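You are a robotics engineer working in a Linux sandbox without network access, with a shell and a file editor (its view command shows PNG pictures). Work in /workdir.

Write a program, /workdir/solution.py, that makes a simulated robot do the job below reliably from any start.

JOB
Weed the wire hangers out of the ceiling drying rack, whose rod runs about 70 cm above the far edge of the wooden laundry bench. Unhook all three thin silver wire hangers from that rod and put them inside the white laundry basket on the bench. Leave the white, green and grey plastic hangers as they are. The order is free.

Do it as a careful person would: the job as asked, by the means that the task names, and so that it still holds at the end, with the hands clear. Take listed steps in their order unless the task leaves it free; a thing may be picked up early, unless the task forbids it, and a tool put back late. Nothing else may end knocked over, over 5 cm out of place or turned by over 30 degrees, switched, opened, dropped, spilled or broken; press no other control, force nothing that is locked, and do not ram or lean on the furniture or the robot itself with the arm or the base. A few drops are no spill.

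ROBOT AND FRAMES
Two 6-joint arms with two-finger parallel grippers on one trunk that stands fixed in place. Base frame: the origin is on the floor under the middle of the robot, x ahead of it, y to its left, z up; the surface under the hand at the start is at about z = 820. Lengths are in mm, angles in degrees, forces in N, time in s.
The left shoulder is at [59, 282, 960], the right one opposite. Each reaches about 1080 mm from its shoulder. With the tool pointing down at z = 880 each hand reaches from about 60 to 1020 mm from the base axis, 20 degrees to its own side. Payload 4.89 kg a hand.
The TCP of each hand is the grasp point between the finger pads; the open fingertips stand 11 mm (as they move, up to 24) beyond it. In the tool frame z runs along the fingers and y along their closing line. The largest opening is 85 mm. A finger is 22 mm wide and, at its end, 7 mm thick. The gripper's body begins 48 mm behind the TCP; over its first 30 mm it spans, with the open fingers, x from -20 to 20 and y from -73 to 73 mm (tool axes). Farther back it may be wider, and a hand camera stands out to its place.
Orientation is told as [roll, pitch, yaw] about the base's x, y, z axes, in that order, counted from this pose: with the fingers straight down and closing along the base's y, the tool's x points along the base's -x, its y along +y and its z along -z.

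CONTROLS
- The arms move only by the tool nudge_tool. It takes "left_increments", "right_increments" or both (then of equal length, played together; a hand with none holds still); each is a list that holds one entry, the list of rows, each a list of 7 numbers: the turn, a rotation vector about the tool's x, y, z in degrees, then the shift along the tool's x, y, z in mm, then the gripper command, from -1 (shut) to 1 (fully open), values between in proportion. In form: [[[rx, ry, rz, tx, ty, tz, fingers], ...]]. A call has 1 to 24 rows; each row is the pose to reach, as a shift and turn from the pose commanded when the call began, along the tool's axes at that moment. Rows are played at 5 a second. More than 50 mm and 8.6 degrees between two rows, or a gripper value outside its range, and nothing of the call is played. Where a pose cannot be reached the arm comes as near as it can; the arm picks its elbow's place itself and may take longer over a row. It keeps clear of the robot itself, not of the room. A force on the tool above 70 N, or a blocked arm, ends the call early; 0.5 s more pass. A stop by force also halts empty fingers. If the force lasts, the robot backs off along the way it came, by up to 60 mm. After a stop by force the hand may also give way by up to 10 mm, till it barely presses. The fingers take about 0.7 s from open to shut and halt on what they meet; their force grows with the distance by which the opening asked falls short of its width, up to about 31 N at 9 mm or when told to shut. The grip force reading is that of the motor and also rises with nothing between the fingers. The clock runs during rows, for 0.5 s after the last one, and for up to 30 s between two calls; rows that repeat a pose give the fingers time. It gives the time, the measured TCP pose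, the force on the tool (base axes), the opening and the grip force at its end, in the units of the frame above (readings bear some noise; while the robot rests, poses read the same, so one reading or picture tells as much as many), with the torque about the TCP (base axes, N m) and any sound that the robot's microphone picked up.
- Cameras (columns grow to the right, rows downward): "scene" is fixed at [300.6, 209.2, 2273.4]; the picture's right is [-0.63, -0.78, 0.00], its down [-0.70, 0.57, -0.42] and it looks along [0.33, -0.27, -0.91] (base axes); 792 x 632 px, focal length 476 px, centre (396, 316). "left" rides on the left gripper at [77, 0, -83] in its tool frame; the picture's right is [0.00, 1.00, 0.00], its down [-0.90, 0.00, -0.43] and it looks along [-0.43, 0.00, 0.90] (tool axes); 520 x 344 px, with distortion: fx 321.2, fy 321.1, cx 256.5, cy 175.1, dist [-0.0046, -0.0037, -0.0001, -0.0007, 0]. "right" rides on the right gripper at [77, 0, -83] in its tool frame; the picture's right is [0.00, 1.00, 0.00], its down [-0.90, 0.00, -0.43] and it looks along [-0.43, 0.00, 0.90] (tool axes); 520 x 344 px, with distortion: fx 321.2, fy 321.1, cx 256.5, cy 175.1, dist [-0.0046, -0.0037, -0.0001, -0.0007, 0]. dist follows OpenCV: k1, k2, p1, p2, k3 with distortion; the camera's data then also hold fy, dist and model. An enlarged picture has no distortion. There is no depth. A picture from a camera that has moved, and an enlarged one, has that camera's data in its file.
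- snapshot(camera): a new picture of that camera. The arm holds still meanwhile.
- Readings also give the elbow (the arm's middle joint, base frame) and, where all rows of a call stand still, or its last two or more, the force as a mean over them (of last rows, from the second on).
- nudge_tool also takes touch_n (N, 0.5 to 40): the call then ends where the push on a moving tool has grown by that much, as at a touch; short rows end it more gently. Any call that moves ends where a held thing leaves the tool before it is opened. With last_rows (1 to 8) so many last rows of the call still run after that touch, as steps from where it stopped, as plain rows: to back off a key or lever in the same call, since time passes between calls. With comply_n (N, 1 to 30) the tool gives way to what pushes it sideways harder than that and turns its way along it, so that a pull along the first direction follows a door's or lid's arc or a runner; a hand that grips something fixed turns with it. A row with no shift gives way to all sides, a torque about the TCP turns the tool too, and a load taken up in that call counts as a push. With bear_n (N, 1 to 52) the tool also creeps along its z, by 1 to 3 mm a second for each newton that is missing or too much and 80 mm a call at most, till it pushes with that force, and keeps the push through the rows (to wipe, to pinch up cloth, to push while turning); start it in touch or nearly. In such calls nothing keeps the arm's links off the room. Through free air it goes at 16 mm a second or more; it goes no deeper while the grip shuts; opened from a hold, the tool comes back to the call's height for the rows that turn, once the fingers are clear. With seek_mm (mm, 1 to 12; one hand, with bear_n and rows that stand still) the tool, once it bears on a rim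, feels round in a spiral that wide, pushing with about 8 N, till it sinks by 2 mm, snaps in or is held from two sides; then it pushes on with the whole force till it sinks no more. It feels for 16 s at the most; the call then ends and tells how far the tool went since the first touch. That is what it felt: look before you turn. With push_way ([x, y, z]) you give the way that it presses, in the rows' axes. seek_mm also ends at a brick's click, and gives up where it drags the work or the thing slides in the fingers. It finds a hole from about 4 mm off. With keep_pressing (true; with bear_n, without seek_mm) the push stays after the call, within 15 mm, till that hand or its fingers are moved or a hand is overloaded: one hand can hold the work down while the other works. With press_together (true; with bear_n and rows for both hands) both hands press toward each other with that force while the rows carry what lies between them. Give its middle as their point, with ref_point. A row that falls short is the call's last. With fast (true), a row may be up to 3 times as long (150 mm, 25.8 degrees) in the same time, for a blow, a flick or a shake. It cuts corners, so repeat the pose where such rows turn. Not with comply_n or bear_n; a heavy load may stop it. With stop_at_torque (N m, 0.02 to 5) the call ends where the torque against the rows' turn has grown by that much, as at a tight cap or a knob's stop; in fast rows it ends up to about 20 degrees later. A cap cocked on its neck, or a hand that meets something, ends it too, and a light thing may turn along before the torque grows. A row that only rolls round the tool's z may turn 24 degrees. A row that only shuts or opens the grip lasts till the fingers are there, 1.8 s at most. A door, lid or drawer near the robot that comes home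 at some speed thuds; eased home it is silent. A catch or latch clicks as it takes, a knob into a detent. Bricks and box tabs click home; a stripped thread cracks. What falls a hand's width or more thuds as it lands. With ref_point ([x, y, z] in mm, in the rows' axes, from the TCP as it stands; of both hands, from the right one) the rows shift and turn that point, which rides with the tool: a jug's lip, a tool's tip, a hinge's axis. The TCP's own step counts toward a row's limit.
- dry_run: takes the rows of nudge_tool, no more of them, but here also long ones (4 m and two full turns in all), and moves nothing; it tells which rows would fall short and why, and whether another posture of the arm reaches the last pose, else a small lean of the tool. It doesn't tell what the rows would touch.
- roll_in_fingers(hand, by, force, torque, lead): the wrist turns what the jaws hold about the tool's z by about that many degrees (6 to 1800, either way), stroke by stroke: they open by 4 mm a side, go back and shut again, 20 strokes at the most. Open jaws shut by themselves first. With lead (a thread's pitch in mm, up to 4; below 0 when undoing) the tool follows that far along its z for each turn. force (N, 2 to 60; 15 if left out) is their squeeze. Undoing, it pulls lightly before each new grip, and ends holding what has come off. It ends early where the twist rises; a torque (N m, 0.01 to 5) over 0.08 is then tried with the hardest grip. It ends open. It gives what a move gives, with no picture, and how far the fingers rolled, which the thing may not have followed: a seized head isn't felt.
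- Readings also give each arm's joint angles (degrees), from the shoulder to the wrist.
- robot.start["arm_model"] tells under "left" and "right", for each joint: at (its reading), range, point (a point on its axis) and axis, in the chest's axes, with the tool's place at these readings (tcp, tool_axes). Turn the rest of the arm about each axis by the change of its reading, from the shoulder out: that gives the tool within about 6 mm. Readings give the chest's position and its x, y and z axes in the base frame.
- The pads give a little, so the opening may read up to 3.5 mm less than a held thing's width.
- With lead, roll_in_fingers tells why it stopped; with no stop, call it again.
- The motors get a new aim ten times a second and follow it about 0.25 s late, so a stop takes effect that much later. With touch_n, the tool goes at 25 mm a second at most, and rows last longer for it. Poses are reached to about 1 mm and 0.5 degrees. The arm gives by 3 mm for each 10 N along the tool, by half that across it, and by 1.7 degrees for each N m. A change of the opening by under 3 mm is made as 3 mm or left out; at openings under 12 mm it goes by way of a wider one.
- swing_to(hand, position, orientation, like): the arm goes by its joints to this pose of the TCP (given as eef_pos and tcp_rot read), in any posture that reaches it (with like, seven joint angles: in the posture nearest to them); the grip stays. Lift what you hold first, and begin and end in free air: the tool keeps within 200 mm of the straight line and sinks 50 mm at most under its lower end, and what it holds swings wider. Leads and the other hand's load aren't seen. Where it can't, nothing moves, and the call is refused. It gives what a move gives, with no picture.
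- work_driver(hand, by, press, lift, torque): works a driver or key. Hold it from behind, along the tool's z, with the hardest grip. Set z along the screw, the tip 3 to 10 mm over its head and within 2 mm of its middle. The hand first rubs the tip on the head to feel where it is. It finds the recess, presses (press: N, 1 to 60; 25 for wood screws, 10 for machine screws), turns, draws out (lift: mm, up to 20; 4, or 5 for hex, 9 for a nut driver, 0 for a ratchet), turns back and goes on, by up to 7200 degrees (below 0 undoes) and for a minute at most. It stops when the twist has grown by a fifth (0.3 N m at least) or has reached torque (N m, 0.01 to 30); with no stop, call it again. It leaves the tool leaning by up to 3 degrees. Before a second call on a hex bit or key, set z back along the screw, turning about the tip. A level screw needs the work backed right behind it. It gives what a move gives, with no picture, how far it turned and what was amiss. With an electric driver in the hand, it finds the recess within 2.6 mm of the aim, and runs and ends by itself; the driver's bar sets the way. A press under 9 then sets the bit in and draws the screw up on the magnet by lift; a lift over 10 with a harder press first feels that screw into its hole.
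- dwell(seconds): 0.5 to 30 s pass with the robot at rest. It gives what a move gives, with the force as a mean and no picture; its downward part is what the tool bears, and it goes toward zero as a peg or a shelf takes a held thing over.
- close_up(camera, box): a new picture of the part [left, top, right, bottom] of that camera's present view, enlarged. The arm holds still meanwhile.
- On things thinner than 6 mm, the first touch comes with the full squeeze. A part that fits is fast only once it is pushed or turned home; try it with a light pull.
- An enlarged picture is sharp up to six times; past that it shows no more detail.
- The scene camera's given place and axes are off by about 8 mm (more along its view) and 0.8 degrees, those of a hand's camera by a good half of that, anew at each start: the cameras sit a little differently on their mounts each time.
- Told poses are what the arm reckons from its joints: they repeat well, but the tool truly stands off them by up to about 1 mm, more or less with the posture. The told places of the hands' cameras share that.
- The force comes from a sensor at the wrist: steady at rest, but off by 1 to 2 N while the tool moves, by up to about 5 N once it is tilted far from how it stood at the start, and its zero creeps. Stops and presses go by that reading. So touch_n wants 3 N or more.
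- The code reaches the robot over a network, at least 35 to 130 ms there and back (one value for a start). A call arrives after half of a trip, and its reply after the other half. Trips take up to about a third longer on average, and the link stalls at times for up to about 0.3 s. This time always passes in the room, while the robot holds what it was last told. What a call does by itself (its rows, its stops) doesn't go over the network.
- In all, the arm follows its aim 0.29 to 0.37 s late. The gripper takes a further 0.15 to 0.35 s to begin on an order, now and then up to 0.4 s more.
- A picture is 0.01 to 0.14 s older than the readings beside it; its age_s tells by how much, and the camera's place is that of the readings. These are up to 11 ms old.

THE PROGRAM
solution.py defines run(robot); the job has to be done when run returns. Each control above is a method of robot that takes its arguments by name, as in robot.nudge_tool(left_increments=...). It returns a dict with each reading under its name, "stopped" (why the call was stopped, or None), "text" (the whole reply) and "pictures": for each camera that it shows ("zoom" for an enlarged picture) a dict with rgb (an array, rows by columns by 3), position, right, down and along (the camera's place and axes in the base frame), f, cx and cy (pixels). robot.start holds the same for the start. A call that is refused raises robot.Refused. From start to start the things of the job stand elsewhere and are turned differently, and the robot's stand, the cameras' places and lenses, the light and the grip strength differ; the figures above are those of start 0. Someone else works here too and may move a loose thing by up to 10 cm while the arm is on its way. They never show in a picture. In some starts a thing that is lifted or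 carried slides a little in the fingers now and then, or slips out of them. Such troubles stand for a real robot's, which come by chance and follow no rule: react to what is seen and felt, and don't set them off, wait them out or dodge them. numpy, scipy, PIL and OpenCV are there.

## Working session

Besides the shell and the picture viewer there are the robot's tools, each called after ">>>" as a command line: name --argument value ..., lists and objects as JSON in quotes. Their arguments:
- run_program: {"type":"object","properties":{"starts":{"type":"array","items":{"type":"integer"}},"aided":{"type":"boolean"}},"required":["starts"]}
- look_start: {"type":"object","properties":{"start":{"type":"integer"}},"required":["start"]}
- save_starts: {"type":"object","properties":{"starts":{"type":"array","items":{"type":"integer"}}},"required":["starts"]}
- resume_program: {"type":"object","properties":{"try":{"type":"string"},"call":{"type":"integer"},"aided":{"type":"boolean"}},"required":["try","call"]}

Start 0 reads:
time_s: 0.0
left_eef_pos: [512.7, 281.9, 1230.3]
left_tcp_rot: [0.0, 0.0, 0.0]
left_contact_force: [0.0, 0.0, 0.0]
left_moment: [0.0, 0.0, 0.0]
left_grip_width: 85.1
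left_gripper_force: 0.0
left_joint angles: [0.5, -3.8, 0.0, 80.8, 77.1, 90.0, 0.5]
left_elbow: [32.0, 412.9, 1384.3]
right_eef_pos: [512.8, -281.7, 1229.6]
right_tcp_rot: [0.0, 0.0, 0.0]
right_contact_force: [0.0, 0.0, 0.0]
right_moment: [0.0, 0.0, 0.0]
right_grip_width: 85.1
right_gripper_force: 0.1
right_joint angles: [0.5, -3.8, 0.0, 80.9, 77.1, 90.0, 0.5]
right_elbow: [32.0, -413.0, 1384.1]
chest position: [0.1, 0.1, 960.0]
chest axes: [[1.0, 0.0, 0.0], [0.0, 1.0, 0.0], [0.0, 0.0, 1.0]]
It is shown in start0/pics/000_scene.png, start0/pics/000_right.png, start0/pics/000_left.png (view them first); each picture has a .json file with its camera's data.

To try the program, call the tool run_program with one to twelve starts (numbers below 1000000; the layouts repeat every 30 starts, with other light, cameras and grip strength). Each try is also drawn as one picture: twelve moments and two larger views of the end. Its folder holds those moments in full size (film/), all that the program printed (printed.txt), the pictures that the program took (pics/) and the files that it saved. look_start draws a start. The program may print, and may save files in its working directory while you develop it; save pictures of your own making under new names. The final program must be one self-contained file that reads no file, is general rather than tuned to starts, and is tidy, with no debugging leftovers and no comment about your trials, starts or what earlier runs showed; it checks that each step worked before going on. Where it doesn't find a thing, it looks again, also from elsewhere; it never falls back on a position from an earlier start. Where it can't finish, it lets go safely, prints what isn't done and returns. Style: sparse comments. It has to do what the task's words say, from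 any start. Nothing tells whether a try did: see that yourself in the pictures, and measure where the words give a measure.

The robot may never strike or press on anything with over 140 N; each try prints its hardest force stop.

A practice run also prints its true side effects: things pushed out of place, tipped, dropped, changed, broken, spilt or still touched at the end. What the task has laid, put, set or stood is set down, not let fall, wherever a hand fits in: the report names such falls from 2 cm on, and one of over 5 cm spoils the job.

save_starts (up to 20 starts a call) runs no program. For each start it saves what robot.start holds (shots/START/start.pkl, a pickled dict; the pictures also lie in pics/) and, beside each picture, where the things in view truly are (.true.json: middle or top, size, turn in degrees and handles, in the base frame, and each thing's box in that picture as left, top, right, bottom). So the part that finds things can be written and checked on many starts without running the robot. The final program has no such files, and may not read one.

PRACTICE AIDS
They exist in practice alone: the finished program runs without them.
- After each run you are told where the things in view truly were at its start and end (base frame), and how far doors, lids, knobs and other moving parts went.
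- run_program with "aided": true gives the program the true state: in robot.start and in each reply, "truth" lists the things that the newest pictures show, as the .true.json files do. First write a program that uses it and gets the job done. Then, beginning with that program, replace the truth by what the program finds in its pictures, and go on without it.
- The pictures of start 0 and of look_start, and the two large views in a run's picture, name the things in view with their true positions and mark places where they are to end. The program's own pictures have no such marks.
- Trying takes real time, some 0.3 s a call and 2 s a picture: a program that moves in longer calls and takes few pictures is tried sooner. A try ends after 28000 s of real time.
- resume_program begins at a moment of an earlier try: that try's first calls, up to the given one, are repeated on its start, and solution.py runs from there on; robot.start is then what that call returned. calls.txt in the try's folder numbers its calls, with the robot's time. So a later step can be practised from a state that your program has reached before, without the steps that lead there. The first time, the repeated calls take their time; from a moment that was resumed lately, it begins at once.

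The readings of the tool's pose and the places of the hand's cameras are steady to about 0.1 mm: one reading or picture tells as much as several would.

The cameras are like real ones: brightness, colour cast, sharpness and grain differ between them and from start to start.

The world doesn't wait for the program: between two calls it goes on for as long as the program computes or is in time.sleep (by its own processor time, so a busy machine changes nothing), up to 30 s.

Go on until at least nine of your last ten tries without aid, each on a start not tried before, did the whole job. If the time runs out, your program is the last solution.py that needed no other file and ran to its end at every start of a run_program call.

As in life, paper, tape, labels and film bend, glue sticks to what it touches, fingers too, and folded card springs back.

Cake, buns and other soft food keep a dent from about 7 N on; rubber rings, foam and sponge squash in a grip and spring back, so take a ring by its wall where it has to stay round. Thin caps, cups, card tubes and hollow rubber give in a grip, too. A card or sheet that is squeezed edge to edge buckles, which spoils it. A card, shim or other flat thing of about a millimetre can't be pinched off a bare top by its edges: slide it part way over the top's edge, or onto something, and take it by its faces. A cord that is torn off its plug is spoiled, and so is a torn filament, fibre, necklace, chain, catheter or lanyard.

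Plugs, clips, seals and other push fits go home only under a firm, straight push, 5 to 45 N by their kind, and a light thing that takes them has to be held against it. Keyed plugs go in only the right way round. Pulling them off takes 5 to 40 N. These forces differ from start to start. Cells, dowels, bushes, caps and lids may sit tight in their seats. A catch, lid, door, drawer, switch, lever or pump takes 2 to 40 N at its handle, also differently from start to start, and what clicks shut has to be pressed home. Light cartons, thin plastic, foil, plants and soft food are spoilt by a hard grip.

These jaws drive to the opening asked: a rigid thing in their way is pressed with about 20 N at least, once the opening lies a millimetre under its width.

```bash
cd /workdir; ls -laR . | head -50; cat start0/pics/*.json; nproc; free -g
```

```text
.:
total 16
drwxr-xr-x  4 agent agent 4096 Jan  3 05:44 .
drwxr-xr-x 22 root  root  4096 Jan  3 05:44 ..
drwxr-xr-x  2 agent agent 4096 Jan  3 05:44 pics
drwxr-xr-x  3 agent agent 4096 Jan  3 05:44 start0

./pics:
total 8
drwxr-xr-x 2 agent agent 4096 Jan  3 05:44 .
drwxr-xr-x 4 agent agent 4096 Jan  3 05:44 ..

./start0:
total 12
drwxr-xr-x 3 agent agent 4096 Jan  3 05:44 .
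drwxr-xr-x 4 agent agent 4096 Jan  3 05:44 ..
drwxr-xr-x 2 agent agent 4096 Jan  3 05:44 pics

./start0/pics:
total 1320
drwxr-xr-x 2 agent agent   4096 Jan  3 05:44 .
drwxr-xr-x 3 agent agent   4096 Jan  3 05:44 ..
-rw-r--r-- 1 agent agent    273 Jan  1  1970 000_left.json
-rw-r--r-- 1 agent agent 229005 Jan  1  1970 000_left.png
-rw-r--r-- 1 agent agent    276 Jan  1  1970 000_right.json
-rw-r--r-- 1 agent agent 194648 Jan  1  1970 000_right.png
-rw-r--r-- 1 agent agent    196 Jan  1  1970 000_scene.json
-rw-r--r-- 1 agent agent 902089 Jan  1  1970 000_scene.png
{"position": [437.2, 282.5, 1313.3], "right": [0.0003, 1.0, -0.0007], "down": [0.9026, -0.0, 0.4305], "along": [0.4305, -0.0007, -0.9026], "f": 321.2, "cx": 256.5, "cy": 175.1, "fy": 321.1, "dist": [-0.0046, -0.0037, -0.0001, -0.0007, 0], "model": "radial", "age_s": 0.048}{"position": [436.2, -282.0, 1312.2], "right": [-0.0007, 1.0, -0.0008], "down": [0.9026, 0.001, 0.4305], "along": [0.4305, -0.0005, -0.9026], "f": 321.2, "cx": 256.5, "cy": 175.1, "fy": 321.1, "dist": [-0.0046, -0.0037, -0.0001, -0.0007, 0], "model": "radial", "age_s": 0.025}{"position": [300.6, 209.2, 2273.4], "right": [-0.6317, -0.7752, 0.0], "down": [-0.7037, 0.5734, -0.4195], "along": [0.3252, -0.265, -0.9078], "f": 476.5, "cx": 396.0, "cy": 316.0, "age_s": 0.108}2
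               total        used        free      shared  buff/cache   available
Mem:               3           0           3           0           0           3
Swap:              0           0           0
```

View /workdir/start0/pics/000_scene.png

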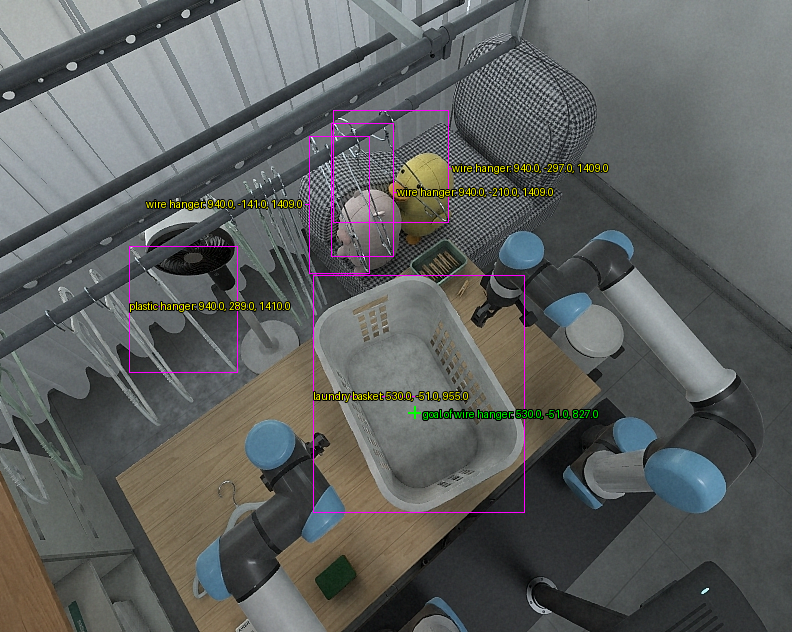

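View /workdir/start0/pics/000_right.png

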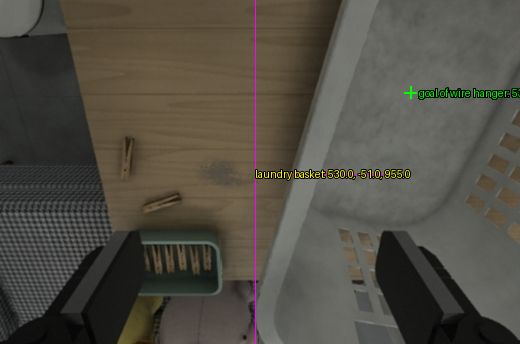

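View /workdir/start0/pics/000_left.png

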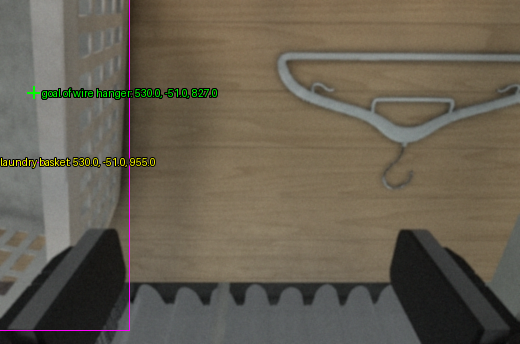

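>>> save_starts --starts '[0,1,2,3,4,5,6,7,8,9,10,11,12,13,14,15,16,17,18,19]'

```text
shots/0: start.pkl, pics/000_scene.true.json, pics/000_right.true.json, pics/000_left.true.json
shots/1: start.pkl, pics/000_scene.true.json, pics/000_right.true.json, pics/000_left.true.json
shots/2: start.pkl, pics/000_scene.true.json, pics/000_right.true.json, pics/000_left.true.json
shots/3: start.pkl, pics/000_scene.true.json, pics/000_right.true.json, pics/000_left.true.json
shots/4: start.pkl, pics/000_scene.true.json, pics/000_right.true.json, pics/000_left.true.json
shots/5: start.pkl, pics/000_scene.true.json, pics/000_right.true.json, pics/000_left.true.json
shots/6: start.pkl, pics/000_scene.true.json, pics/000_right.true.json, pics/000_left.true.json
shots/7: start.pkl, pics/000_scene.true.json, pics/000_right.true.json, pics/000_left.true.json
shots/8: start.pkl, pics/000_scene.true.json, pics/000_right.true.json, pics/000_left.true.json
shots/9: start.pkl, pics/000_scene.true.json, pics/000_right.true.json, pics/000_left.true.json
shots/10: start.pkl, pics/000_scene.true.json, pics/000_right.true.json, pics/000_left.true.json
shots/11: start.pkl, pics/000_scene.true.json, pics/000_right.true.json, pics/000_left.true.json
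shots/12: start.pkl, pics/000_scene.true.json, pics/000_right.true.json, pics/000_left.true.json
shots/13: start.pkl, pics/000_scene.true.json, pics/000_right.true.json, pics/000_left.true.json
shots/14: start.pkl, pics/000_scene.true.json, pics/000_right.true.json, pics/000_left.true.json
shots/15: start.pkl, pics/000_scene.true.json, pics/000_right.true.json, pics/000_left.true.json
shots/16: start.pkl, pics/000_scene.true.json, pics/000_right.true.json, pics/000_left.true.json
shots/17: start.pkl, pics/000_scene.true.json, pics/000_right.true.json, pics/000_left.true.json
shots/18: start.pkl, pics/000_scene.true.json, pics/000_right.true.json, pics/000_left.true.json
shots/19: start.pkl, pics/000_scene.true.json, pics/000_right.true.json, pics/000_left.true.json
```

```bash
cd /workdir; ls -R shots/0; cat shots/0/pics/000_scene.true.json; echo; python3 -c "
import pickle,json
d=pickle.load(open('shots/0/start.pkl','rb'))
for k,v in d.items():
    if k=='pictures':
        for c,p in v.items(): print(c,{a:(b if a!='rgb' else b.shape) for a,b in p.items()})
    else: print(k,':',v)
for s in range(20):
    t=json.load(open(f'shots/{s}/pics/000_scene.true.json'))
    d=pickle.load(open(f'shots/{s}/start.pkl','rb'))
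    print(s,d['pictures']['scene']['position'],d['pictures']['scene']['along'],d['pictures']['scene']['f'],d['left_eef_pos'],d['right_eef_pos'],d['chest position'])
    for x in (t if isinstance(t,list) else t.get('things',t)): print('    ',x)
"
```

```text
shots/0:
pics
start.pkl

shots/0/pics:
000_left.json
000_left.png
000_left.true.json
000_right.json
000_right.png
000_right.true.json
000_scene.json
000_scene.png
000_scene.true.json
{"time_s": 0.0, "things": [{"name": "wire hanger", "centre": [940.0, -297.0, 1409.0], "size": [423.0, 4.0, 220.0], "yaw": 4.0, "tilt": 0, "foot_top_z": [1299.0, 1519.0], "box": [333, 110, 448, 222]}, {"name": "laundry basket", "centre": [530.0, -51.0, 955.0], "size": [580.0, 390.0, 270.0], "yaw": -12.0, "tilt": 0, "foot_top_z": [820.0, 1090.0], "handles": [[256.0, 10.0, 1075.0], [804.0, -112.0, 1075.0]], "box": [313, 275, 524, 512]}, {"name": "wire hanger", "centre": [940.0, -210.0, 1409.0], "size": [423.0, 4.0, 220.0], "yaw": 163.0, "tilt": 0, "foot_top_z": [1299.0, 1519.0], "box": [331, 123, 393, 256]}, {"name": "wire hanger", "centre": [940.0, -141.0, 1409.0], "size": [423.0, 4.0, 220.0], "yaw": -17.0, "tilt": 0, "foot_top_z": [1299.0, 1519.0], "box": [309, 136, 369, 273]}, {"name": "plastic hanger", "centre": [940.0, 289.0, 1410.0], "size": [409.0, 6.0, 215.0], "yaw": -175.0, "tilt": 0, "foot_top_z": [1303.0, 1518.0], "box": [129, 246, 237, 372]}]}
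stopped : None
text : time_s: 0.0
left_eef_pos: [512.7, 281.9, 1230.3]
left_tcp_rot: [0.0, 0.0, 0.0]
left_contact_force: [0.0, 0.0, 0.0]
left_moment: [0.0, 0.0, 0.0]
left_grip_width: 85.1
left_gripper_force: 0.0
left_joint angles: [0.5, -3.8, 0.0, 80.8, 77.1, 90.0, 0.5]
left_elbow: [32.0, 412.9, 1384.3]
right_eef_pos: [512.8, -281.7, 1229.6]
right_tcp_rot: [0.0, 0.0, 0.0]
right_contact_force: [0.0, 0.0, 0.0]
right_moment: [0.0, 0.0, 0.0]
right_grip_width: 85.1
right_gripper_force: 0.1
right_joint angles: [0.5, -3.8, 0.0, 80.9, 77.1, 90.0, 0.5]
right_elbow: [32.0, -413.0, 1384.1]
chest position: [0.1, 0.1, 960.0]
chest axes: [[1.0, 0.0, 0.0], [0.0, 1.0, 0.0], [0.0, 0.0, 1.0]]
time_s : 0.0
left_eef_pos : [512.7, 281.9, 1230.3]
left_tcp_rot : [0.0, 0.0, 0.0]
left_contact_force : [0.0, 0.0, 0.0]
left_moment : [0.0, 0.0, 0.0]
left_grip_width : 85.1
left_gripper_force : 0.0
left_joint angles : [0.5, -3.8, 0.0, 80.8, 77.1, 90.0, 0.5]
left_elbow : [32.0, 412.9, 1384.3]
right_eef_pos : [512.8, -281.7, 1229.6]
right_tcp_rot : [0.0, 0.0, 0.0]
right_contact_force : [0.0, 0.0, 0.0]
right_moment : [0.0, 0.0, 0.0]
right_grip_width : 85.1
right_gripper_force : 0.1
right_joint angles : [0.5, -3.8, 0.0, 80.9, 77.1, 90.0, 0.5]
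right_elbow : [32.0, -413.0, 1384.1]
chest position : [0.1, 0.1, 960.0]
chest axes : [[1.0, 0.0, 0.0], [0.0, 1.0, 0.0], [0.0, 0.0, 1.0]]
scene {'position': array([ 300.6,  209.2, 2273.4]), 'right': array([-0.6317, -0.7752,  0.    ]), 'down': array([-0.7037,  0.5734, -0.4195]), 'along': array([ 0.3252, -0.265 , -0.9078]), 'f': 476.5, 'cx': 396.0, 'cy': 316.0, 'age_s': 0.108, 'rgb': (632, 792, 3)}
right {'position': array([ 436.2, -282. , 1312.2]), 'right': array([-7.e-04,  1.e+00, -8.e-04]), 'down': array([0.9026, 0.001 , 0.4305]), 'along': array([ 4.305e-01, -5.000e-04, -9.026e-01]), 'f': 321.2, 'cx': 256.5, 'cy': 175.1, 'fy': 321.1, 'dist': array([-0.0046, -0.0037, -0.0001, -0.0007,  0.    ]), 'model': 'radial', 'age_s': 0.025, 'rgb': (344, 520, 3)}
left {'position': array([ 437.2,  282.5, 1313.3]), 'right': array([ 3.e-04,  1.e+00, -7.e-04]), 'down': array([ 0.9026, -0.    ,  0.4305]), 'along': array([ 4.305e-01, -7.000e-04, -9.026e-01]), 'f': 321.2, 'cx': 256.5, 'cy': 175.1, 'fy': 321.1, 'dist': array([-0.0046, -0.0037, -0.0001, -0.0007,  0.    ]), 'model': 'radial', 'age_s': 0.048, 'rgb': (344, 520, 3)}
arm_model : {'left': {'at': [0.51, -3.8, 0.0, 80.83, 77.06, 90.0, 0.5], 'range': [[-170.0, 170.0], [-95.0, 112.0], [0.0, 0.0], [2.0, 164.0], [-66.0, 273.0], [-170.0, 170.0], [-175.0, 175.0]], 'point': [[60.0, 420.0, 0.0], [58.8, 282.0, 0.0], [58.8, 282.0, 0.0], [31.8, 413.2, 424.1], [413.7, 409.9, 512.0], [412.6, 282.9, 512.0], [512.7, 282.0, 412.1]], 'axis': [[0.0, 0.0, -1.0], [0.0089, 1.0, 0.0], [0.0, 0.0, 0.0], [0.0089, 1.0, 0.0], [-0.0089, -1.0, 0.0], [1.0, -0.0089, 0.0005], [-0.0005, 0.0001, 1.0]], 'slides': [False, False, False, False, False, False, False], 'tcp': [512.7, 282.0, 270.0], 'tool_axes': [[-1.0, 0.0001, -0.0005], [0.0001, 1.0, -0.0001], [0.0005, -0.0001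, -1.0]]}, 'right': {'at': [0.53, -3.8, 0.0, 80.91, 77.13, 90.0, 0.51], 'range': [[-170.0, 170.0], [-95.0, 112.0], [0.0, 0.0], [2.0, 164.0], [-66.0, 273.0], [-170.0, 170.0], [-175.0, 175.0]], 'point': [[60.0, -420.0, 0.0], [58.7, -282.0, 0.0], [58.7, -282.0, 0.0], [31.8, -413.3, 424.1], [413.9, -409.7, 511.5], [412.7, -282.7, 511.5], [512.7, -281.8, 411.6]], 'axis': [[0.0, 0.0, 1.0], [-0.0093, 1.0, 0.0], [0.0, 0.0, 0.0], [-0.0093, 1.0, 0.0], [0.0093, -1.0, 0.0], [-1.0, -0.0093, -0.0004], [0.0004, -0.0001, -1.0]], 'slides': [False, False, False, False, False, False, False], 'tcp': [512.8, -281.8, 269.5], 'tool_axes': [[-1.0, -0.0005, -0.0004], [-0.0005, 1.0, -0.0001], [0.0004, -0.0001, -1.0]]}}
0 [ 300.6  209.2 2273.4] [ 0.3252 -0.265  -0.9078] 476.5 [512.7, 281.9, 1230.3] [512.8, -281.7, 1229.6] [0.1, 0.1, 960.0]
     {'name': 'wire hanger', 'centre': [940.0, -297.0, 1409.0], 'size': [423.0, 4.0, 220.0], 'yaw': 4.0, 'tilt': 0, 'foot_top_z': [1299.0, 1519.0], 'box': [333, 110, 448, 222]}
     {'name': 'laundry basket', 'centre': [530.0, -51.0, 955.0], 'size': [580.0, 390.0, 270.0], 'yaw': -12.0, 'tilt': 0, 'foot_top_z': [820.0, 1090.0], 'handles': [[256.0, 10.0, 1075.0], [804.0, -112.0, 1075.0]], 'box': [313, 275, 524, 512]}
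     {'name': 'wire hanger', 'centre': [940.0, -210.0, 1409.0], 'size': [423.0, 4.0, 220.0], 'yaw': 163.0, 'tilt': 0, 'foot_top_z': [1299.0, 1519.0], 'box': [331, 123, 393, 256]}
     {'name': 'wire hanger', 'centre': [940.0, -141.0, 1409.0], 'size': [423.0, 4.0, 220.0], 'yaw': -17.0, 'tilt': 0, 'foot_top_z': [1299.0, 1519.0], 'box': [309, 136, 369, 273]}
     {'name': 'plastic hanger', 'centre': [940.0, 289.0, 1410.0], 'size': [409.0, 6.0, 215.0], 'yaw': -175.0, 'tilt': 0, 'foot_top_z': [1303.0, 1518.0], 'box': [129, 246, 237, 372]}
1 [ 445.3  428.8 2166.3] [ 0.2041 -0.6371 -0.7433] 711.8 [513.2, 282.8, 1229.4] [274.3, -273.7, 1517.9] [-0.0, -0.1, 960.2]
     {'name': 'wire hanger', 'centre': [940.0, -397.0, 1409.0], 'size': [423.0, 4.0, 220.0], 'yaw': 4.0, 'tilt': 0, 'foot_top_z': [1299.0, 1519.0], 'box': [161, 147, 390, 264]}
     {'name': 'laundry basket', 'centre': [357.0, -420.0, 955.0], 'size': [580.0, 390.0, 270.0], 'yaw': 89.0, 'tilt': 0, 'foot_top_z': [820.0, 1090.0], 'handles': [[352.0, -700.0, 1075.0], [362.0, -140.0, 1075.0]], 'box': [454, 273, 700, 577]}
     {'name': 'wire hanger', 'centre': [940.0, -310.0, 1409.0], 'size': [423.0, 4.0, 220.0], 'yaw': 163.0, 'tilt': 0, 'foot_top_z': [1299.0, 1519.0], 'box': [162, 179, 353, 324]}
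     {'name': 'wire hanger', 'centre': [940.0, -241.0, 1409.0], 'size': [423.0, 4.0, 220.0], 'yaw': -17.0, 'tilt': 0, 'foot_top_z': [1299.0, 1519.0], 'box': [147, 207, 337, 357]}
     {'name': 'plastic hanger', 'centre': [592.0, 415.0, 823.0], 'size': [409.0, 6.0, 215.0], 'yaw': -90.0, 'tilt': 90, 'foot_top_z': [820.0, 826.0]}
     {'name': 'plastic hanger', 'centre': [940.0, 289.0, 1410.0], 'size': [409.0, 6.0, 215.0], 'yaw': 3.0, 'tilt': 0, 'foot_top_z': [1303.0, 1518.0], 'box': [0, 592, 98, 632]}
     {'name': 'sponge', 'centre': [300.0, 300.0, 836.0], 'corners': [[330.0, 255.0, 823.0], [330.0, 345.0, 823.0], [270.0, 345.0, 823.0], [270.0, 255.0, 849.0]], 'top_z': 852.0}
2 [ 332.7  123.7 2318.8] [ 0.2484 -0.2585 -0.9335] 502.6 [512.8, 282.1, 1229.4] [297.2, -248.3, 1518.9] [-0.0, -0.1, 960.0]
     {'name': 'wire hanger', 'centre': [940.0, -297.0, 1409.0], 'size': [423.0, 4.0, 220.0], 'yaw': 4.0, 'tilt': 0, 'foot_top_z': [1299.0, 1519.0], 'box': [276, 107, 402, 218]}
     {'name': 'laundry basket', 'centre': [357.0, -157.0, 955.0], 'size': [580.0, 390.0, 270.0], 'yaw': 90.0, 'tilt': 0, 'foot_top_z': [820.0, 1090.0], 'handles': [[355.0, -438.0, 1075.0], [359.0, 123.0, 1075.0]], 'box': [343, 289, 586, 537]}
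     {'name': 'wire hanger', 'centre': [940.0, -211.0, 1409.0], 'size': [423.0, 4.0, 220.0], 'yaw': 163.0, 'tilt': 0, 'foot_top_z': [1299.0, 1519.0], 'box': [270, 129, 347, 262]}
     {'name': 'wire hanger', 'centre': [940.0, -141.0, 1409.0], 'size': [423.0, 4.0, 220.0], 'yaw': -17.0, 'tilt': 0, 'foot_top_z': [1299.0, 1519.0], 'box': [248, 148, 324, 283]}
     {'name': 'plastic hanger', 'centre': [940.0, 289.0, 1410.0], 'size': [409.0, 6.0, 215.0], 'yaw': -176.0, 'tilt': 0, 'foot_top_z': [1303.0, 1518.0], 'box': [66, 288, 197, 406]}
3 [ 529.8  698.6 2023.6] [ 0.0839 -0.7895 -0.608 ] 666.3 [512.8, 282.1, 1229.6] [512.5, -282.0, 1229.6] [0.0, 0.1, 960.0]
     {'name': 'wire hanger', 'centre': [940.0, -297.0, 1409.0], 'size': [423.0, 4.0, 220.0], 'yaw': 4.0, 'tilt': 0, 'foot_top_z': [1299.0, 1519.0], 'box': [121, 182, 347, 291]}
     {'name': 'laundry basket', 'centre': [380.0, -149.0, 955.0], 'size': [580.0, 390.0, 270.0], 'yaw': -90.0, 'tilt': 0, 'foot_top_z': [820.0, 1090.0], 'handles': [[380.0, 132.0, 1075.0], [380.0, -429.0, 1075.0]], 'box': [411, 345, 659, 632]}
     {'name': 'wire hanger', 'centre': [940.0, -210.0, 1409.0], 'size': [423.0, 4.0, 220.0], 'yaw': 163.0, 'tilt': 0, 'foot_top_z': [1299.0, 1519.0], 'box': [122, 206, 325, 338]}
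     {'name': 'wire hanger', 'centre': [940.0, -141.0, 1409.0], 'size': [423.0, 4.0, 220.0], 'yaw': -17.0, 'tilt': 0, 'foot_top_z': [1299.0, 1519.0], 'box': [105, 228, 316, 365]}
     {'name': 'peg jaw', 'centre': [615.0, -391.0, 825.0], 'moves': 'turns', 'axis': [0.0, 0.0, 1.0], 'pivot': [611.0, -394.0, 825.0], 'now': -0.0, 'shut_open': [0.0, 16.0], 'box': [397, 433, 421, 444]}
     {'name': 'clothes peg', 'centre': [609.0, -397.0, 825.0], 'size': [72.0, 6.0, 10.0], 'yaw': -15.0, 'tilt': 0, 'foot_top_z': [820.0, 830.0], 'box': [398, 431, 421, 440]}
     {'name': 'plastic hanger', 'centre': [940.0, 289.0, 1410.0], 'size': [409.0, 6.0, 215.0], 'yaw': -175.0, 'tilt': 0, 'foot_top_z': [1303.0, 1518.0], 'box': [0, 448, 257, 578]}
     {'name': 'clothes peg', 'centre': [692.0, -350.0, 825.0], 'size': [72.0, 6.0, 10.0], 'yaw': -70.0, 'tilt': 0, 'foot_top_z': [820.0, 830.0], 'box': [371, 436, 380, 462]}
4 [ 445.7 -400.4 2305.5] [ 0.2137  0.297  -0.9307] 648.0 [512.5, 281.6, 1230.0] [513.5, -282.3, 1229.5] [-0.1, 0.2, 960.0]
     {'name': 'wire hanger', 'centre': [940.0, -197.0, 1409.0], 'size': [423.0, 4.0, 220.0], 'yaw': 4.0, 'tilt': 0, 'foot_top_z': [1299.0, 1519.0], 'box': [460, 200, 644, 355]}
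     {'name': 'laundry basket', 'centre': [358.0, -160.0, 955.0], 'size': [580.0, 390.0, 270.0], 'yaw': -90.0, 'tilt': 0, 'foot_top_z': [820.0, 1090.0], 'handles': [[358.0, 120.0, 1075.0], [358.0, -440.0, 1075.0]], 'box': [109, 330, 426, 632]}
     {'name': 'wire hanger', 'centre': [940.0, -110.0, 1409.0], 'size': [423.0, 4.0, 220.0], 'yaw': 163.0, 'tilt': 0, 'foot_top_z': [1299.0, 1519.0], 'box': [402, 174, 633, 276]}
     {'name': 'wire hanger', 'centre': [940.0, -41.0, 1409.0], 'size': [423.0, 4.0, 220.0], 'yaw': -17.0, 'tilt': 0, 'foot_top_z': [1299.0, 1519.0], 'box': [377, 140, 606, 245]}
     {'name': 'peg jaw', 'centre': [615.0, -322.0, 825.0], 'moves': 'turns', 'axis': [0.0, 0.0, 1.0], 'pivot': [611.0, -325.0, 825.0], 'now': -0.0, 'shut_open': [0.0, 16.0], 'box': [406, 491, 438, 503]}
     {'name': 'clothes peg', 'centre': [609.0, -328.0, 825.0], 'size': [72.0, 6.0, 10.0], 'yaw': -15.0, 'tilt': 0, 'foot_top_z': [820.0, 830.0], 'box': [409, 494, 439, 508]}
     {'name': 'clothes peg', 'centre': [692.0, -281.0, 825.0], 'size': [72.0, 6.0, 10.0], 'yaw': -70.0, 'tilt': 0, 'foot_top_z': [820.0, 830.0], 'box': [426, 451, 454, 470]}
     {'name': 'peg jaw', 'centre': [700.0, -283.0, 825.0], 'moves': 'turns', 'axis': [0.0, 0.0, 1.0], 'pivot': [695.0, -281.0, 825.0], 'now': -0.0, 'shut_open': [0.0, 16.0], 'box': [428, 447, 456, 467]}
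5 [ 418.2  541.3 2123.5] [ 0.1703 -0.6596 -0.7321] 657.0 [512.8, 282.2, 1229.4] [288.1, -259.4, 1518.8] [0.1, 0.1, 959.9]
     {'name': 'wire hanger', 'centre': [940.0, -297.0, 1409.0], 'size': [423.0, 4.0, 220.0], 'yaw': 4.0, 'tilt': 0, 'foot_top_z': [1299.0, 1519.0], 'box': [135, 140, 353, 251]}
     {'name': 'laundry basket', 'centre': [356.0, -250.0, 955.0], 'size': [580.0, 390.0, 270.0], 'yaw': -90.0, 'tilt': 0, 'foot_top_z': [820.0, 1090.0], 'handles': [[356.0, 30.0, 1075.0], [356.0, -531.0, 1075.0]], 'box': [414, 278, 644, 571]}
     {'name': 'wire hanger', 'centre': [940.0, -211.0, 1409.0], 'size': [423.0, 4.0, 220.0], 'yaw': 163.0, 'tilt': 0, 'foot_top_z': [1299.0, 1519.0], 'box': [136, 170, 319, 305]}
     {'name': 'wire hanger', 'centre': [940.0, -141.0, 1409.0], 'size': [423.0, 4.0, 220.0], 'yaw': -17.0, 'tilt': 0, 'foot_top_z': [1299.0, 1519.0], 'box': [116, 196, 305, 336]}
     {'name': 'plastic hanger', 'centre': [940.0, 289.0, 1410.0], 'size': [409.0, 6.0, 215.0], 'yaw': -176.0, 'tilt': 0, 'foot_top_z': [1303.0, 1518.0], 'box': [0, 446, 211, 557]}
6 [ 223.8  -52.6 2285.7] [ 0.3689 -0.1386 -0.9191] 476.5 [512.5, 281.9, 1229.3] [285.1, -264.1, 1518.3] [-0.2, -0.1, 960.1]
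     {'name': 'wire hanger', 'centre': [940.0, -297.0, 1409.0], 'size': [423.0, 4.0, 220.0], 'yaw': 4.0, 'tilt': 0, 'foot_top_z': [1299.0, 1519.0], 'box': [357, 122, 428, 254]}
     {'name': 'laundry basket', 'centre': [380.0, -164.0, 955.0], 'size': [580.0, 390.0, 270.0], 'yaw': -90.0, 'tilt': 0, 'foot_top_z': [820.0, 1090.0], 'handles': [[380.0, 116.0, 1075.0], [380.0, -445.0, 1075.0]], 'box': [293, 342, 545, 554]}
     {'name': 'wire hanger', 'centre': [940.0, -211.0, 1409.0], 'size': [423.0, 4.0, 220.0], 'yaw': 163.0, 'tilt': 0, 'foot_top_z': [1299.0, 1519.0], 'box': [350, 126, 360, 272]}
     {'name': 'wire hanger', 'centre': [940.0, -141.0, 1409.0], 'size': [423.0, 4.0, 220.0], 'yaw': -17.0, 'tilt': 0, 'foot_top_z': [1299.0, 1519.0], 'box': [318, 133, 332, 282]}
     {'name': 'plastic hanger', 'centre': [940.0, 289.0, 1410.0], 'size': [409.0, 6.0, 215.0], 'yaw': -176.0, 'tilt': 0, 'foot_top_z': [1303.0, 1518.0], 'box': [105, 193, 179, 337]}
7 [-235.8 -956.  2137.6] [ 0.5634  0.5383 -0.6267] 823.0 [513.4, 281.8, 1229.3] [513.0, -281.9, 1229.5] [0.1, -0.0, 959.8]
     {'name': 'wire hanger', 'centre': [940.0, -397.0, 1409.0], 'size': [423.0, 4.0, 220.0], 'yaw': 4.0, 'tilt': 0, 'foot_top_z': [1299.0, 1519.0], 'box': [554, 129, 671, 281]}
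     {'name': 'laundry basket', 'centre': [352.0, -135.0, 955.0], 'size': [580.0, 390.0, 270.0], 'yaw': 83.0, 'tilt': 0, 'foot_top_z': [820.0, 1090.0], 'handles': [[319.0, -414.0, 1075.0], [385.0, 144.0, 1075.0]], 'box': [118, 307, 448, 626]}
     {'name': 'wire hanger', 'centre': [940.0, -310.0, 1409.0], 'size': [423.0, 4.0, 220.0], 'yaw': 163.0, 'tilt': 0, 'foot_top_z': [1299.0, 1519.0], 'box': [480, 113, 663, 245]}
     {'name': 'wire hanger', 'centre': [940.0, -241.0, 1409.0], 'size': [423.0, 4.0, 220.0], 'yaw': -17.0, 'tilt': 0, 'foot_top_z': [1299.0, 1519.0], 'box': [450, 100, 631, 229]}
     {'name': 'plastic hanger', 'centre': [592.0, 415.0, 823.0], 'size': [409.0, 6.0, 215.0], 'yaw': -90.0, 'tilt': 90, 'foot_top_z': [820.0, 826.0], 'box': [135, 304, 252, 389]}
     {'name': 'plastic hanger', 'centre': [940.0, 289.0, 1410.0], 'size': [409.0, 6.0, 215.0], 'yaw': 3.0, 'tilt': 0, 'foot_top_z': [1303.0, 1518.0], 'box': [282, 22, 409, 149]}
8 [ 580.5  676.5 2021.6] [ 0.054  -0.7726 -0.6326] 658.0 [512.7, 282.1, 1229.6] [512.8, -282.7, 1229.9] [-0.0, -0.1, 960.2]
     {'name': 'wire hanger', 'centre': [940.0, -297.0, 1409.0], 'size': [423.0, 4.0, 220.0], 'yaw': 4.0, 'tilt': 0, 'foot_top_z': [1299.0, 1519.0], 'box': [134, 172, 356, 280]}
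     {'name': 'laundry basket', 'centre': [380.0, -213.0, 955.0], 'size': [580.0, 390.0, 270.0], 'yaw': -90.0, 'tilt': 0, 'foot_top_z': [820.0, 1090.0], 'handles': [[380.0, 68.0, 1075.0], [380.0, -493.0, 1075.0]], 'box': [436, 309, 668, 597]}
     {'name': 'wire hanger', 'centre': [940.0, -210.0, 1409.0], 'size': [423.0, 4.0, 220.0], 'yaw': 163.0, 'tilt': 0, 'foot_top_z': [1299.0, 1519.0], 'box': [134, 198, 339, 329]}
     {'name': 'wire hanger', 'centre': [940.0, -141.0, 1409.0], 'size': [423.0, 4.0, 220.0], 'yaw': -17.0, 'tilt': 0, 'foot_top_z': [1299.0, 1519.0], 'box': [118, 222, 332, 358]}
     {'name': 'plastic hanger', 'centre': [940.0, 289.0, 1410.0], 'size': [409.0, 6.0, 215.0], 'yaw': -175.0, 'tilt': 0, 'foot_top_z': [1303.0, 1518.0], 'box': [10, 460, 291, 584]}
9 [ 316.9 -314.3 2268.1] [ 0.3189  0.2563 -0.9125] 601.4 [512.8, 281.7, 1229.7] [383.3, -282.0, 1229.3] [0.1, 0.2, 959.9]
     {'name': 'wire hanger', 'centre': [940.0, -197.0, 1409.0], 'size': [423.0, 4.0, 220.0], 'yaw': 4.0, 'tilt': 0, 'foot_top_z': [1299.0, 1519.0], 'box': [501, 155, 615, 324]}
     {'name': 'laundry basket', 'centre': [380.0, -89.0, 955.0], 'size': [580.0, 390.0, 270.0], 'yaw': -90.0, 'tilt': 0, 'foot_top_z': [820.0, 1090.0], 'handles': [[380.0, 191.0, 1075.0], [380.0, -370.0, 1075.0]], 'box': [170, 327, 486, 632]}
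     {'name': 'wire hanger', 'centre': [940.0, -110.0, 1409.0], 'size': [423.0, 4.0, 220.0], 'yaw': 163.0, 'tilt': 0, 'foot_top_z': [1299.0, 1519.0], 'box': [428, 141, 609, 267]}
     {'name': 'wire hanger', 'centre': [940.0, -41.0, 1409.0], 'size': [423.0, 4.0, 220.0], 'yaw': -17.0, 'tilt': 0, 'foot_top_z': [1299.0, 1519.0], 'box': [397, 119, 577, 246]}
10 [1142.5  233.6 2179.5] [-0.4107 -0.44   -0.7986] 646.3 [512.5, 281.7, 1229.5] [512.7, -282.2, 1229.7] [-0.1, -0.1, 960.0]
     {'name': 'wire hanger', 'centre': [940.0, -297.0, 1409.0], 'size': [423.0, 4.0, 220.0], 'yaw': 4.0, 'tilt': 0, 'foot_top_z': [1299.0, 1519.0], 'box': [146, 284, 354, 450]}
     {'name': 'laundry basket', 'centre': [344.0, -250.0, 955.0], 'size': [580.0, 390.0, 270.0], 'yaw': -90.0, 'tilt': 0, 'foot_top_z': [820.0, 1090.0], 'handles': [[344.0, 31.0, 1075.0], [344.0, -530.0, 1075.0]], 'box': [378, 193, 658, 437]}
     {'name': 'wire hanger', 'centre': [940.0, -210.0, 1409.0], 'size': [423.0, 4.0, 220.0], 'yaw': 163.0, 'tilt': 0, 'foot_top_z': [1299.0, 1519.0], 'box': [154, 330, 416, 459]}
     {'name': 'wire hanger', 'centre': [940.0, -141.0, 1409.0], 'size': [423.0, 4.0, 220.0], 'yaw': -17.0, 'tilt': 0, 'foot_top_z': [1299.0, 1519.0], 'box': [181, 364, 448, 493]}
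     {'name': 'plastic hanger', 'centre': [940.0, 289.0, 1410.0], 'size': [409.0, 6.0, 215.0], 'yaw': -175.0, 'tilt': 0, 'foot_top_z': [1303.0, 1518.0], 'box': [585, 557, 643, 632]}
11 [1308.  -201.5 2149.1] [-0.5797  0.0266 -0.8144] 617.4 [513.2, 282.1, 1228.6] [299.1, -248.0, 1518.5] [0.0, 0.1, 959.9]
     {'name': 'wire hanger', 'centre': [940.0, -397.0, 1409.0], 'size': [423.0, 4.0, 220.0], 'yaw': 4.0, 'tilt': 0, 'foot_top_z': [1299.0, 1519.0], 'box': [206, 325, 246, 588]}
     {'name': 'laundry basket', 'centre': [407.0, -162.0, 955.0], 'size': [580.0, 390.0, 270.0], 'yaw': 74.0, 'tilt': 0, 'foot_top_z': [820.0, 1090.0], 'handles': [[328.0, -431.0, 1075.0], [486.0, 107.0, 1075.0]], 'box': [249, 219, 521, 376]}
     {'name': 'wire hanger', 'centre': [940.0, -311.0, 1409.0], 'size': [423.0, 4.0, 220.0], 'yaw': 163.0, 'tilt': 0, 'foot_top_z': [1299.0, 1519.0], 'box': [242, 325, 343, 587]}
     {'name': 'wire hanger', 'centre': [940.0, -241.0, 1409.0], 'size': [423.0, 4.0, 220.0], 'yaw': -17.0, 'tilt': 0, 'foot_top_z': [1299.0, 1519.0], 'box': [299, 324, 386, 584]}
     {'name': 'plastic hanger', 'centre': [592.0, 415.0, 823.0], 'size': [409.0, 6.0, 215.0], 'yaw': -90.0, 'tilt': 90, 'foot_top_z': [820.0, 826.0], 'box': [536, 348, 694, 427]}
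     {'name': 'plastic hanger', 'centre': [940.0, 289.0, 1410.0], 'size': [409.0, 6.0, 215.0], 'yaw': 3.0, 'tilt': 0, 'foot_top_z': [1303.0, 1518.0], 'box': [655, 318, 777, 560]}
     {'name': 'sponge', 'centre': [300.0, 300.0, 836.0], 'corners': [[330.0, 255.0, 823.0], [330.0, 345.0, 823.0], [270.0, 345.0, 823.0], [270.0, 255.0, 849.0]], 'top_z': 852.0, 'box': [536, 280, 577, 306]}
12 [ 432.7  -59.3 2338.5] [ 0.2091  0.0762 -0.9749] 524.2 [513.1, 281.8, 1229.4] [512.9, -281.6, 1229.6] [0.1, -0.2, 960.1]
     {'name': 'wire hanger', 'centre': [940.0, -197.0, 1409.0], 'size': [423.0, 4.0, 220.0], 'yaw': 4.0, 'tilt': 0, 'foot_top_z': [1299.0, 1519.0], 'box': [527, 128, 584, 316]}
     {'name': 'laundry basket', 'centre': [374.0, 107.0, 955.0], 'size': [580.0, 390.0, 270.0], 'yaw': -91.0, 'tilt': 0, 'foot_top_z': [820.0, 1090.0], 'handles': [[379.0, 387.0, 1075.0], [369.0, -173.0, 1075.0]], 'box': [191, 325, 459, 553]}
     {'name': 'wire hanger', 'centre': [940.0, -110.0, 1409.0], 'size': [423.0, 4.0, 220.0], 'yaw': 163.0, 'tilt': 0, 'foot_top_z': [1299.0, 1519.0], 'box': [450, 129, 570, 285]}
     {'name': 'wire hanger', 'centre': [940.0, -41.0, 1409.0], 'size': [423.0, 4.0, 220.0], 'yaw': -17.0, 'tilt': 0, 'foot_top_z': [1299.0, 1519.0], 'box': [417, 119, 538, 273]}
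     {'name': 'clothes peg', 'centre': [609.0, -227.0, 825.0], 'size': [72.0, 6.0, 10.0], 'yaw': -15.0, 'tilt': 0, 'foot_top_z': [820.0, 830.0], 'box': [471, 386, 485, 407]}
     {'name': 'peg jaw', 'centre': [615.0, -221.0, 825.0], 'moves': 'turns', 'axis': [0.0, 0.0, 1.0], 'pivot': [611.0, -224.0, 825.0], 'now': -0.0, 'shut_open': [0.0, 16.0], 'box': [467, 384, 483, 405]}
13 [ 284.4 -145.  2308.8] [ 0.3326 -0.0128 -0.943 ] 472.1 [512.9, 282.0, 1230.2] [513.0, -282.4, 1230.0] [0.1, 0.1, 959.9]
     {'name': 'wire hanger', 'centre': [940.0, -297.0, 1409.0], 'size': [423.0, 4.0, 220.0], 'yaw': 4.0, 'tilt': 0, 'foot_top_z': [1299.0, 1519.0], 'box': [436, 128, 465, 273]}
     {'name': 'laundry basket', 'centre': [380.0, -176.0, 955.0], 'size': [580.0, 390.0, 270.0], 'yaw': -90.0, 'tilt': 0, 'foot_top_z': [820.0, 1090.0], 'handles': [[380.0, 105.0, 1075.0], [380.0, -456.0, 1075.0]], 'box': [294, 367, 530, 532]}
     {'name': 'wire hanger', 'centre': [940.0, -210.0, 1409.0], 'size': [423.0, 4.0, 220.0], 'yaw': 163.0, 'tilt': 0, 'foot_top_z': [1299.0, 1519.0], 'box': [391, 128, 433, 273]}
     {'name': 'wire hanger', 'centre': [940.0, -141.0, 1409.0], 'size': [423.0, 4.0, 220.0], 'yaw': -17.0, 'tilt': 0, 'foot_top_z': [1299.0, 1519.0], 'box': [361, 130, 406, 274]}
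     {'name': 'plastic hanger', 'centre': [940.0, 289.0, 1410.0], 'size': [409.0, 6.0, 215.0], 'yaw': -175.0, 'tilt': 0, 'foot_top_z': [1303.0, 1518.0], 'box': [174, 139, 214, 286]}
14 [ 547.8 -970.1 1949.6] [ 0.1623  0.7291 -0.6649] 521.0 [512.8, 282.0, 1229.2] [289.4, -258.3, 1518.1] [-0.1, -0.2, 960.1]
     {'name': 'wire hanger', 'centre': [940.0, -397.0, 1409.0], 'size': [423.0, 4.0, 220.0], 'yaw': 4.0, 'tilt': 0, 'foot_top_z': [1299.0, 1519.0], 'box': [442, 240, 666, 364]}
     {'name': 'laundry basket', 'centre': [380.0, -201.0, 955.0], 'size': [580.0, 390.0, 270.0], 'yaw': -90.0, 'tilt': 0, 'foot_top_z': [820.0, 1090.0], 'handles': [[380.0, 79.0, 1075.0], [380.0, -482.0, 1075.0]], 'box': [138, 300, 354, 563]}
     {'name': 'wire hanger', 'centre': [940.0, -311.0, 1409.0], 'size': [423.0, 4.0, 220.0], 'yaw': 163.0, 'tilt': 0, 'foot_top_z': [1299.0, 1519.0], 'box': [422, 210, 657, 317]}
     {'name': 'wire hanger', 'centre': [940.0, -241.0, 1409.0], 'size': [423.0, 4.0, 220.0], 'yaw': -17.0, 'tilt': 0, 'foot_top_z': [1299.0, 1519.0], 'box': [413, 189, 636, 294]}
     {'name': 'plastic hanger', 'centre': [592.0, 415.0, 823.0], 'size': [409.0, 6.0, 215.0], 'yaw': -90.0, 'tilt': 90, 'foot_top_z': [820.0, 826.0], 'box': [291, 263, 358, 310]}
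     {'name': 'plastic hanger', 'centre': [940.0, 289.0, 1410.0], 'size': [409.0, 6.0, 215.0], 'yaw': 3.0, 'tilt': 0, 'foot_top_z': [1303.0, 1518.0], 'box': [370, 86, 514, 178]}
     {'name': 'sponge', 'centre': [300.0, 300.0, 836.0], 'corners': [[330.0, 255.0, 823.0], [330.0, 345.0, 823.0], [270.0, 345.0, 823.0], [270.0, 255.0, 849.0]], 'top_z': 852.0, 'box': [236, 336, 245, 341]}
15 [1423.9   68.6 2013.1] [-0.7219 -0.246  -0.6467] 717.3 [512.7, 281.9, 1230.0] [498.4, -169.7, 1228.8] [0.1, -0.2, 960.4]
     {'name': 'wire hanger', 'centre': [940.0, -297.0, 1409.0], 'size': [423.0, 4.0, 220.0], 'yaw': 4.0, 'tilt': 0, 'foot_top_z': [1299.0, 1519.0], 'box': [160, 313, 311, 586]}
     {'name': 'laundry basket', 'centre': [336.0, -110.0, 955.0], 'size': [580.0, 390.0, 270.0], 'yaw': 92.0, 'tilt': 0, 'foot_top_z': [820.0, 1090.0], 'handles': [[343.0, -390.0, 1075.0], [329.0, 170.0, 1075.0]], 'box': [340, 246, 650, 474]}
     {'name': 'wire hanger', 'centre': [940.0, -210.0, 1409.0], 'size': [423.0, 4.0, 220.0], 'yaw': 163.0, 'tilt': 0, 'foot_top_z': [1299.0, 1519.0], 'box': [174, 331, 416, 582]}
     {'name': 'wire hanger', 'centre': [940.0, -141.0, 1409.0], 'size': [423.0, 4.0, 220.0], 'yaw': -17.0, 'tilt': 0, 'foot_top_z': [1299.0, 1519.0], 'box': [236, 346, 465, 603]}
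     {'name': 'plastic hanger', 'centre': [940.0, 289.0, 1410.0], 'size': [409.0, 6.0, 215.0], 'yaw': -175.0, 'tilt': 0, 'foot_top_z': [1303.0, 1518.0], 'box': [737, 429, 792, 632]}
16 [ 245.6   63.8 2304.9] [ 0.3305 -0.2536 -0.9091] 484.7 [512.5, 281.9, 1229.1] [292.7, -253.8, 1519.1] [-0.0, 0.2, 959.9]
     {'name': 'wire hanger', 'centre': [940.0, -397.0, 1409.0], 'size': [423.0, 4.0, 220.0], 'yaw': 4.0, 'tilt': 0, 'foot_top_z': [1299.0, 1519.0], 'box': [316, 127, 427, 236]}
     {'name': 'laundry basket', 'centre': [380.0, -195.0, 955.0], 'size': [580.0, 390.0, 270.0], 'yaw': -90.0, 'tilt': 0, 'foot_top_z': [820.0, 1090.0], 'handles': [[380.0, 85.0, 1075.0], [380.0, -476.0, 1075.0]], 'box': [322, 322, 567, 560]}
     {'name': 'wire hanger', 'centre': [940.0, -311.0, 1409.0], 'size': [423.0, 4.0, 220.0], 'yaw': 163.0, 'tilt': 0, 'foot_top_z': [1299.0, 1519.0], 'box': [314, 138, 371, 270]}
     {'name': 'wire hanger', 'centre': [940.0, -241.0, 1409.0], 'size': [423.0, 4.0, 220.0], 'yaw': -17.0, 'tilt': 0, 'foot_top_z': [1299.0, 1519.0], 'box': [292, 151, 346, 287]}
     {'name': 'plastic hanger', 'centre': [592.0, 415.0, 823.0], 'size': [409.0, 6.0, 215.0], 'yaw': -90.0, 'tilt': 90, 'foot_top_z': [820.0, 826.0], 'box': [231, 499, 304, 554]}
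     {'name': 'plastic hanger', 'centre': [940.0, 289.0, 1410.0], 'size': [409.0, 6.0, 215.0], 'yaw': 3.0, 'tilt': 0, 'foot_top_z': [1303.0, 1518.0], 'box': [61, 282, 170, 415]}
     {'name': 'sponge', 'centre': [300.0, 300.0, 836.0], 'corners': [[330.0, 255.0, 823.0], [330.0, 345.0, 823.0], [270.0, 345.0, 823.0], [270.0, 255.0, 849.0]], 'top_z': 852.0, 'box': [295, 568, 338, 614]}
17 [ 384.1  -41.2 2319.8] [ 0.2737 -0.0169 -0.9617] 474.2 [513.4, 282.3, 1229.1] [512.7, -282.4, 1229.8] [0.1, 0.0, 960.1]
     {'name': 'wire hanger', 'centre': [940.0, -197.0, 1409.0], 'size': [423.0, 4.0, 220.0], 'yaw': 4.0, 'tilt': 0, 'foot_top_z': [1299.0, 1519.0], 'box': [438, 147, 466, 288]}
     {'name': 'laundry basket', 'centre': [407.0, -154.0, 955.0], 'size': [580.0, 390.0, 270.0], 'yaw': -92.0, 'tilt': 0, 'foot_top_z': [820.0, 1090.0], 'handles': [[416.0, 127.0, 1075.0], [398.0, -434.0, 1075.0]], 'box': [322, 367, 561, 533]}
     {'name': 'wire hanger', 'centre': [940.0, -110.0, 1409.0], 'size': [423.0, 4.0, 220.0], 'yaw': 163.0, 'tilt': 0, 'foot_top_z': [1299.0, 1519.0], 'box': [389, 138, 429, 288]}
     {'name': 'wire hanger', 'centre': [940.0, -41.0, 1409.0], 'size': [423.0, 4.0, 220.0], 'yaw': -17.0, 'tilt': 0, 'foot_top_z': [1299.0, 1519.0], 'box': [357, 149, 400, 290]}
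18 [ 341.2  770.6 1836.4] [ 0.2379 -0.8539 -0.4628] 645.6 [512.9, 282.2, 1229.0] [512.5, -282.2, 1229.2] [0.0, 0.2, 960.0]
     {'name': 'wire hanger', 'centre': [940.0, -197.0, 1409.0], 'size': [423.0, 4.0, 220.0], 'yaw': 4.0, 'tilt': 0, 'foot_top_z': [1299.0, 1519.0], 'box': [125, 192, 337, 311]}
     {'name': 'laundry basket', 'centre': [352.0, -234.0, 955.0], 'size': [580.0, 390.0, 270.0], 'yaw': 88.0, 'tilt': 0, 'foot_top_z': [820.0, 1090.0], 'handles': [[340.0, -514.0, 1075.0], [364.0, 46.0, 1075.0]], 'box': [452, 350, 654, 632]}
     {'name': 'wire hanger', 'centre': [940.0, -110.0, 1409.0], 'size': [423.0, 4.0, 220.0], 'yaw': 163.0, 'tilt': 0, 'foot_top_z': [1299.0, 1519.0], 'box': [125, 207, 297, 348]}
     {'name': 'wire hanger', 'centre': [940.0, -41.0, 1409.0], 'size': [423.0, 4.0, 220.0], 'yaw': -17.0, 'tilt': 0, 'foot_top_z': [1299.0, 1519.0], 'box': [101, 220, 278, 370]}
19 [1315.4   40.2 2115. ] [-0.6128 -0.2137 -0.7608] 723.2 [512.6, 281.8, 1229.7] [512.4, -282.0, 1230.0] [0.1, 0.3, 960.1]
     {'name': 'wire hanger', 'centre': [940.0, -297.0, 1409.0], 'size': [423.0, 4.0, 220.0], 'yaw': 4.0, 'tilt': 0, 'foot_top_z': [1299.0, 1519.0], 'box': [194, 305, 316, 534]}
     {'name': 'laundry basket', 'centre': [342.0, -250.0, 955.0], 'size': [580.0, 390.0, 270.0], 'yaw': -90.0, 'tilt': 0, 'foot_top_z': [820.0, 1090.0], 'handles': [[342.0, 31.0, 1075.0], [342.0, -530.0, 1075.0]], 'box': [279, 199, 589, 411]}
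     {'name': 'wire hanger', 'centre': [940.0, -210.0, 1409.0], 'size': [423.0, 4.0, 220.0], 'yaw': 163.0, 'tilt': 0, 'foot_top_z': [1299.0, 1519.0], 'box': [220, 338, 421, 545]}
     {'name': 'wire hanger', 'centre': [940.0, -141.0, 1409.0], 'size': [423.0, 4.0, 220.0], 'yaw': -17.0, 'tilt': 0, 'foot_top_z': [1299.0, 1519.0], 'box': [279, 351, 470, 565]}
     {'name': 'plastic hanger', 'centre': [940.0, 289.0, 1410.0], 'size': [409.0, 6.0, 215.0], 'yaw': -175.0, 'tilt': 0, 'foot_top_z': [1303.0, 1518.0], 'box': [733, 433, 792, 632]}
```

>>> save_starts --starts '[20,21,22,23,24,25,26,27,28,29]'

```text
shots/20: start.pkl, pics/000_scene.true.json, pics/000_right.true.json, pics/000_left.true.json
shots/21: start.pkl, pics/000_scene.true.json, pics/000_right.true.json, pics/000_left.true.json
shots/22: start.pkl, pics/000_scene.true.json, pics/000_right.true.json, pics/000_left.true.json
shots/23: start.pkl, pics/000_scene.true.json, pics/000_right.true.json, pics/000_left.true.json
shots/24: start.pkl, pics/000_scene.true.json, pics/000_right.true.json, pics/000_left.true.json
shots/25: start.pkl, pics/000_scene.true.json, pics/000_right.true.json, pics/000_left.true.json
shots/26: start.pkl, pics/000_scene.true.json, pics/000_right.true.json, pics/000_left.true.json
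shots/27: start.pkl, pics/000_scene.true.json, pics/000_right.true.json, pics/000_left.true.json
shots/28: start.pkl, pics/000_scene.true.json, pics/000_right.true.json, pics/000_left.true.json
shots/29: start.pkl, pics/000_scene.true.json, pics/000_right.true.json, pics/000_left.true.json
```

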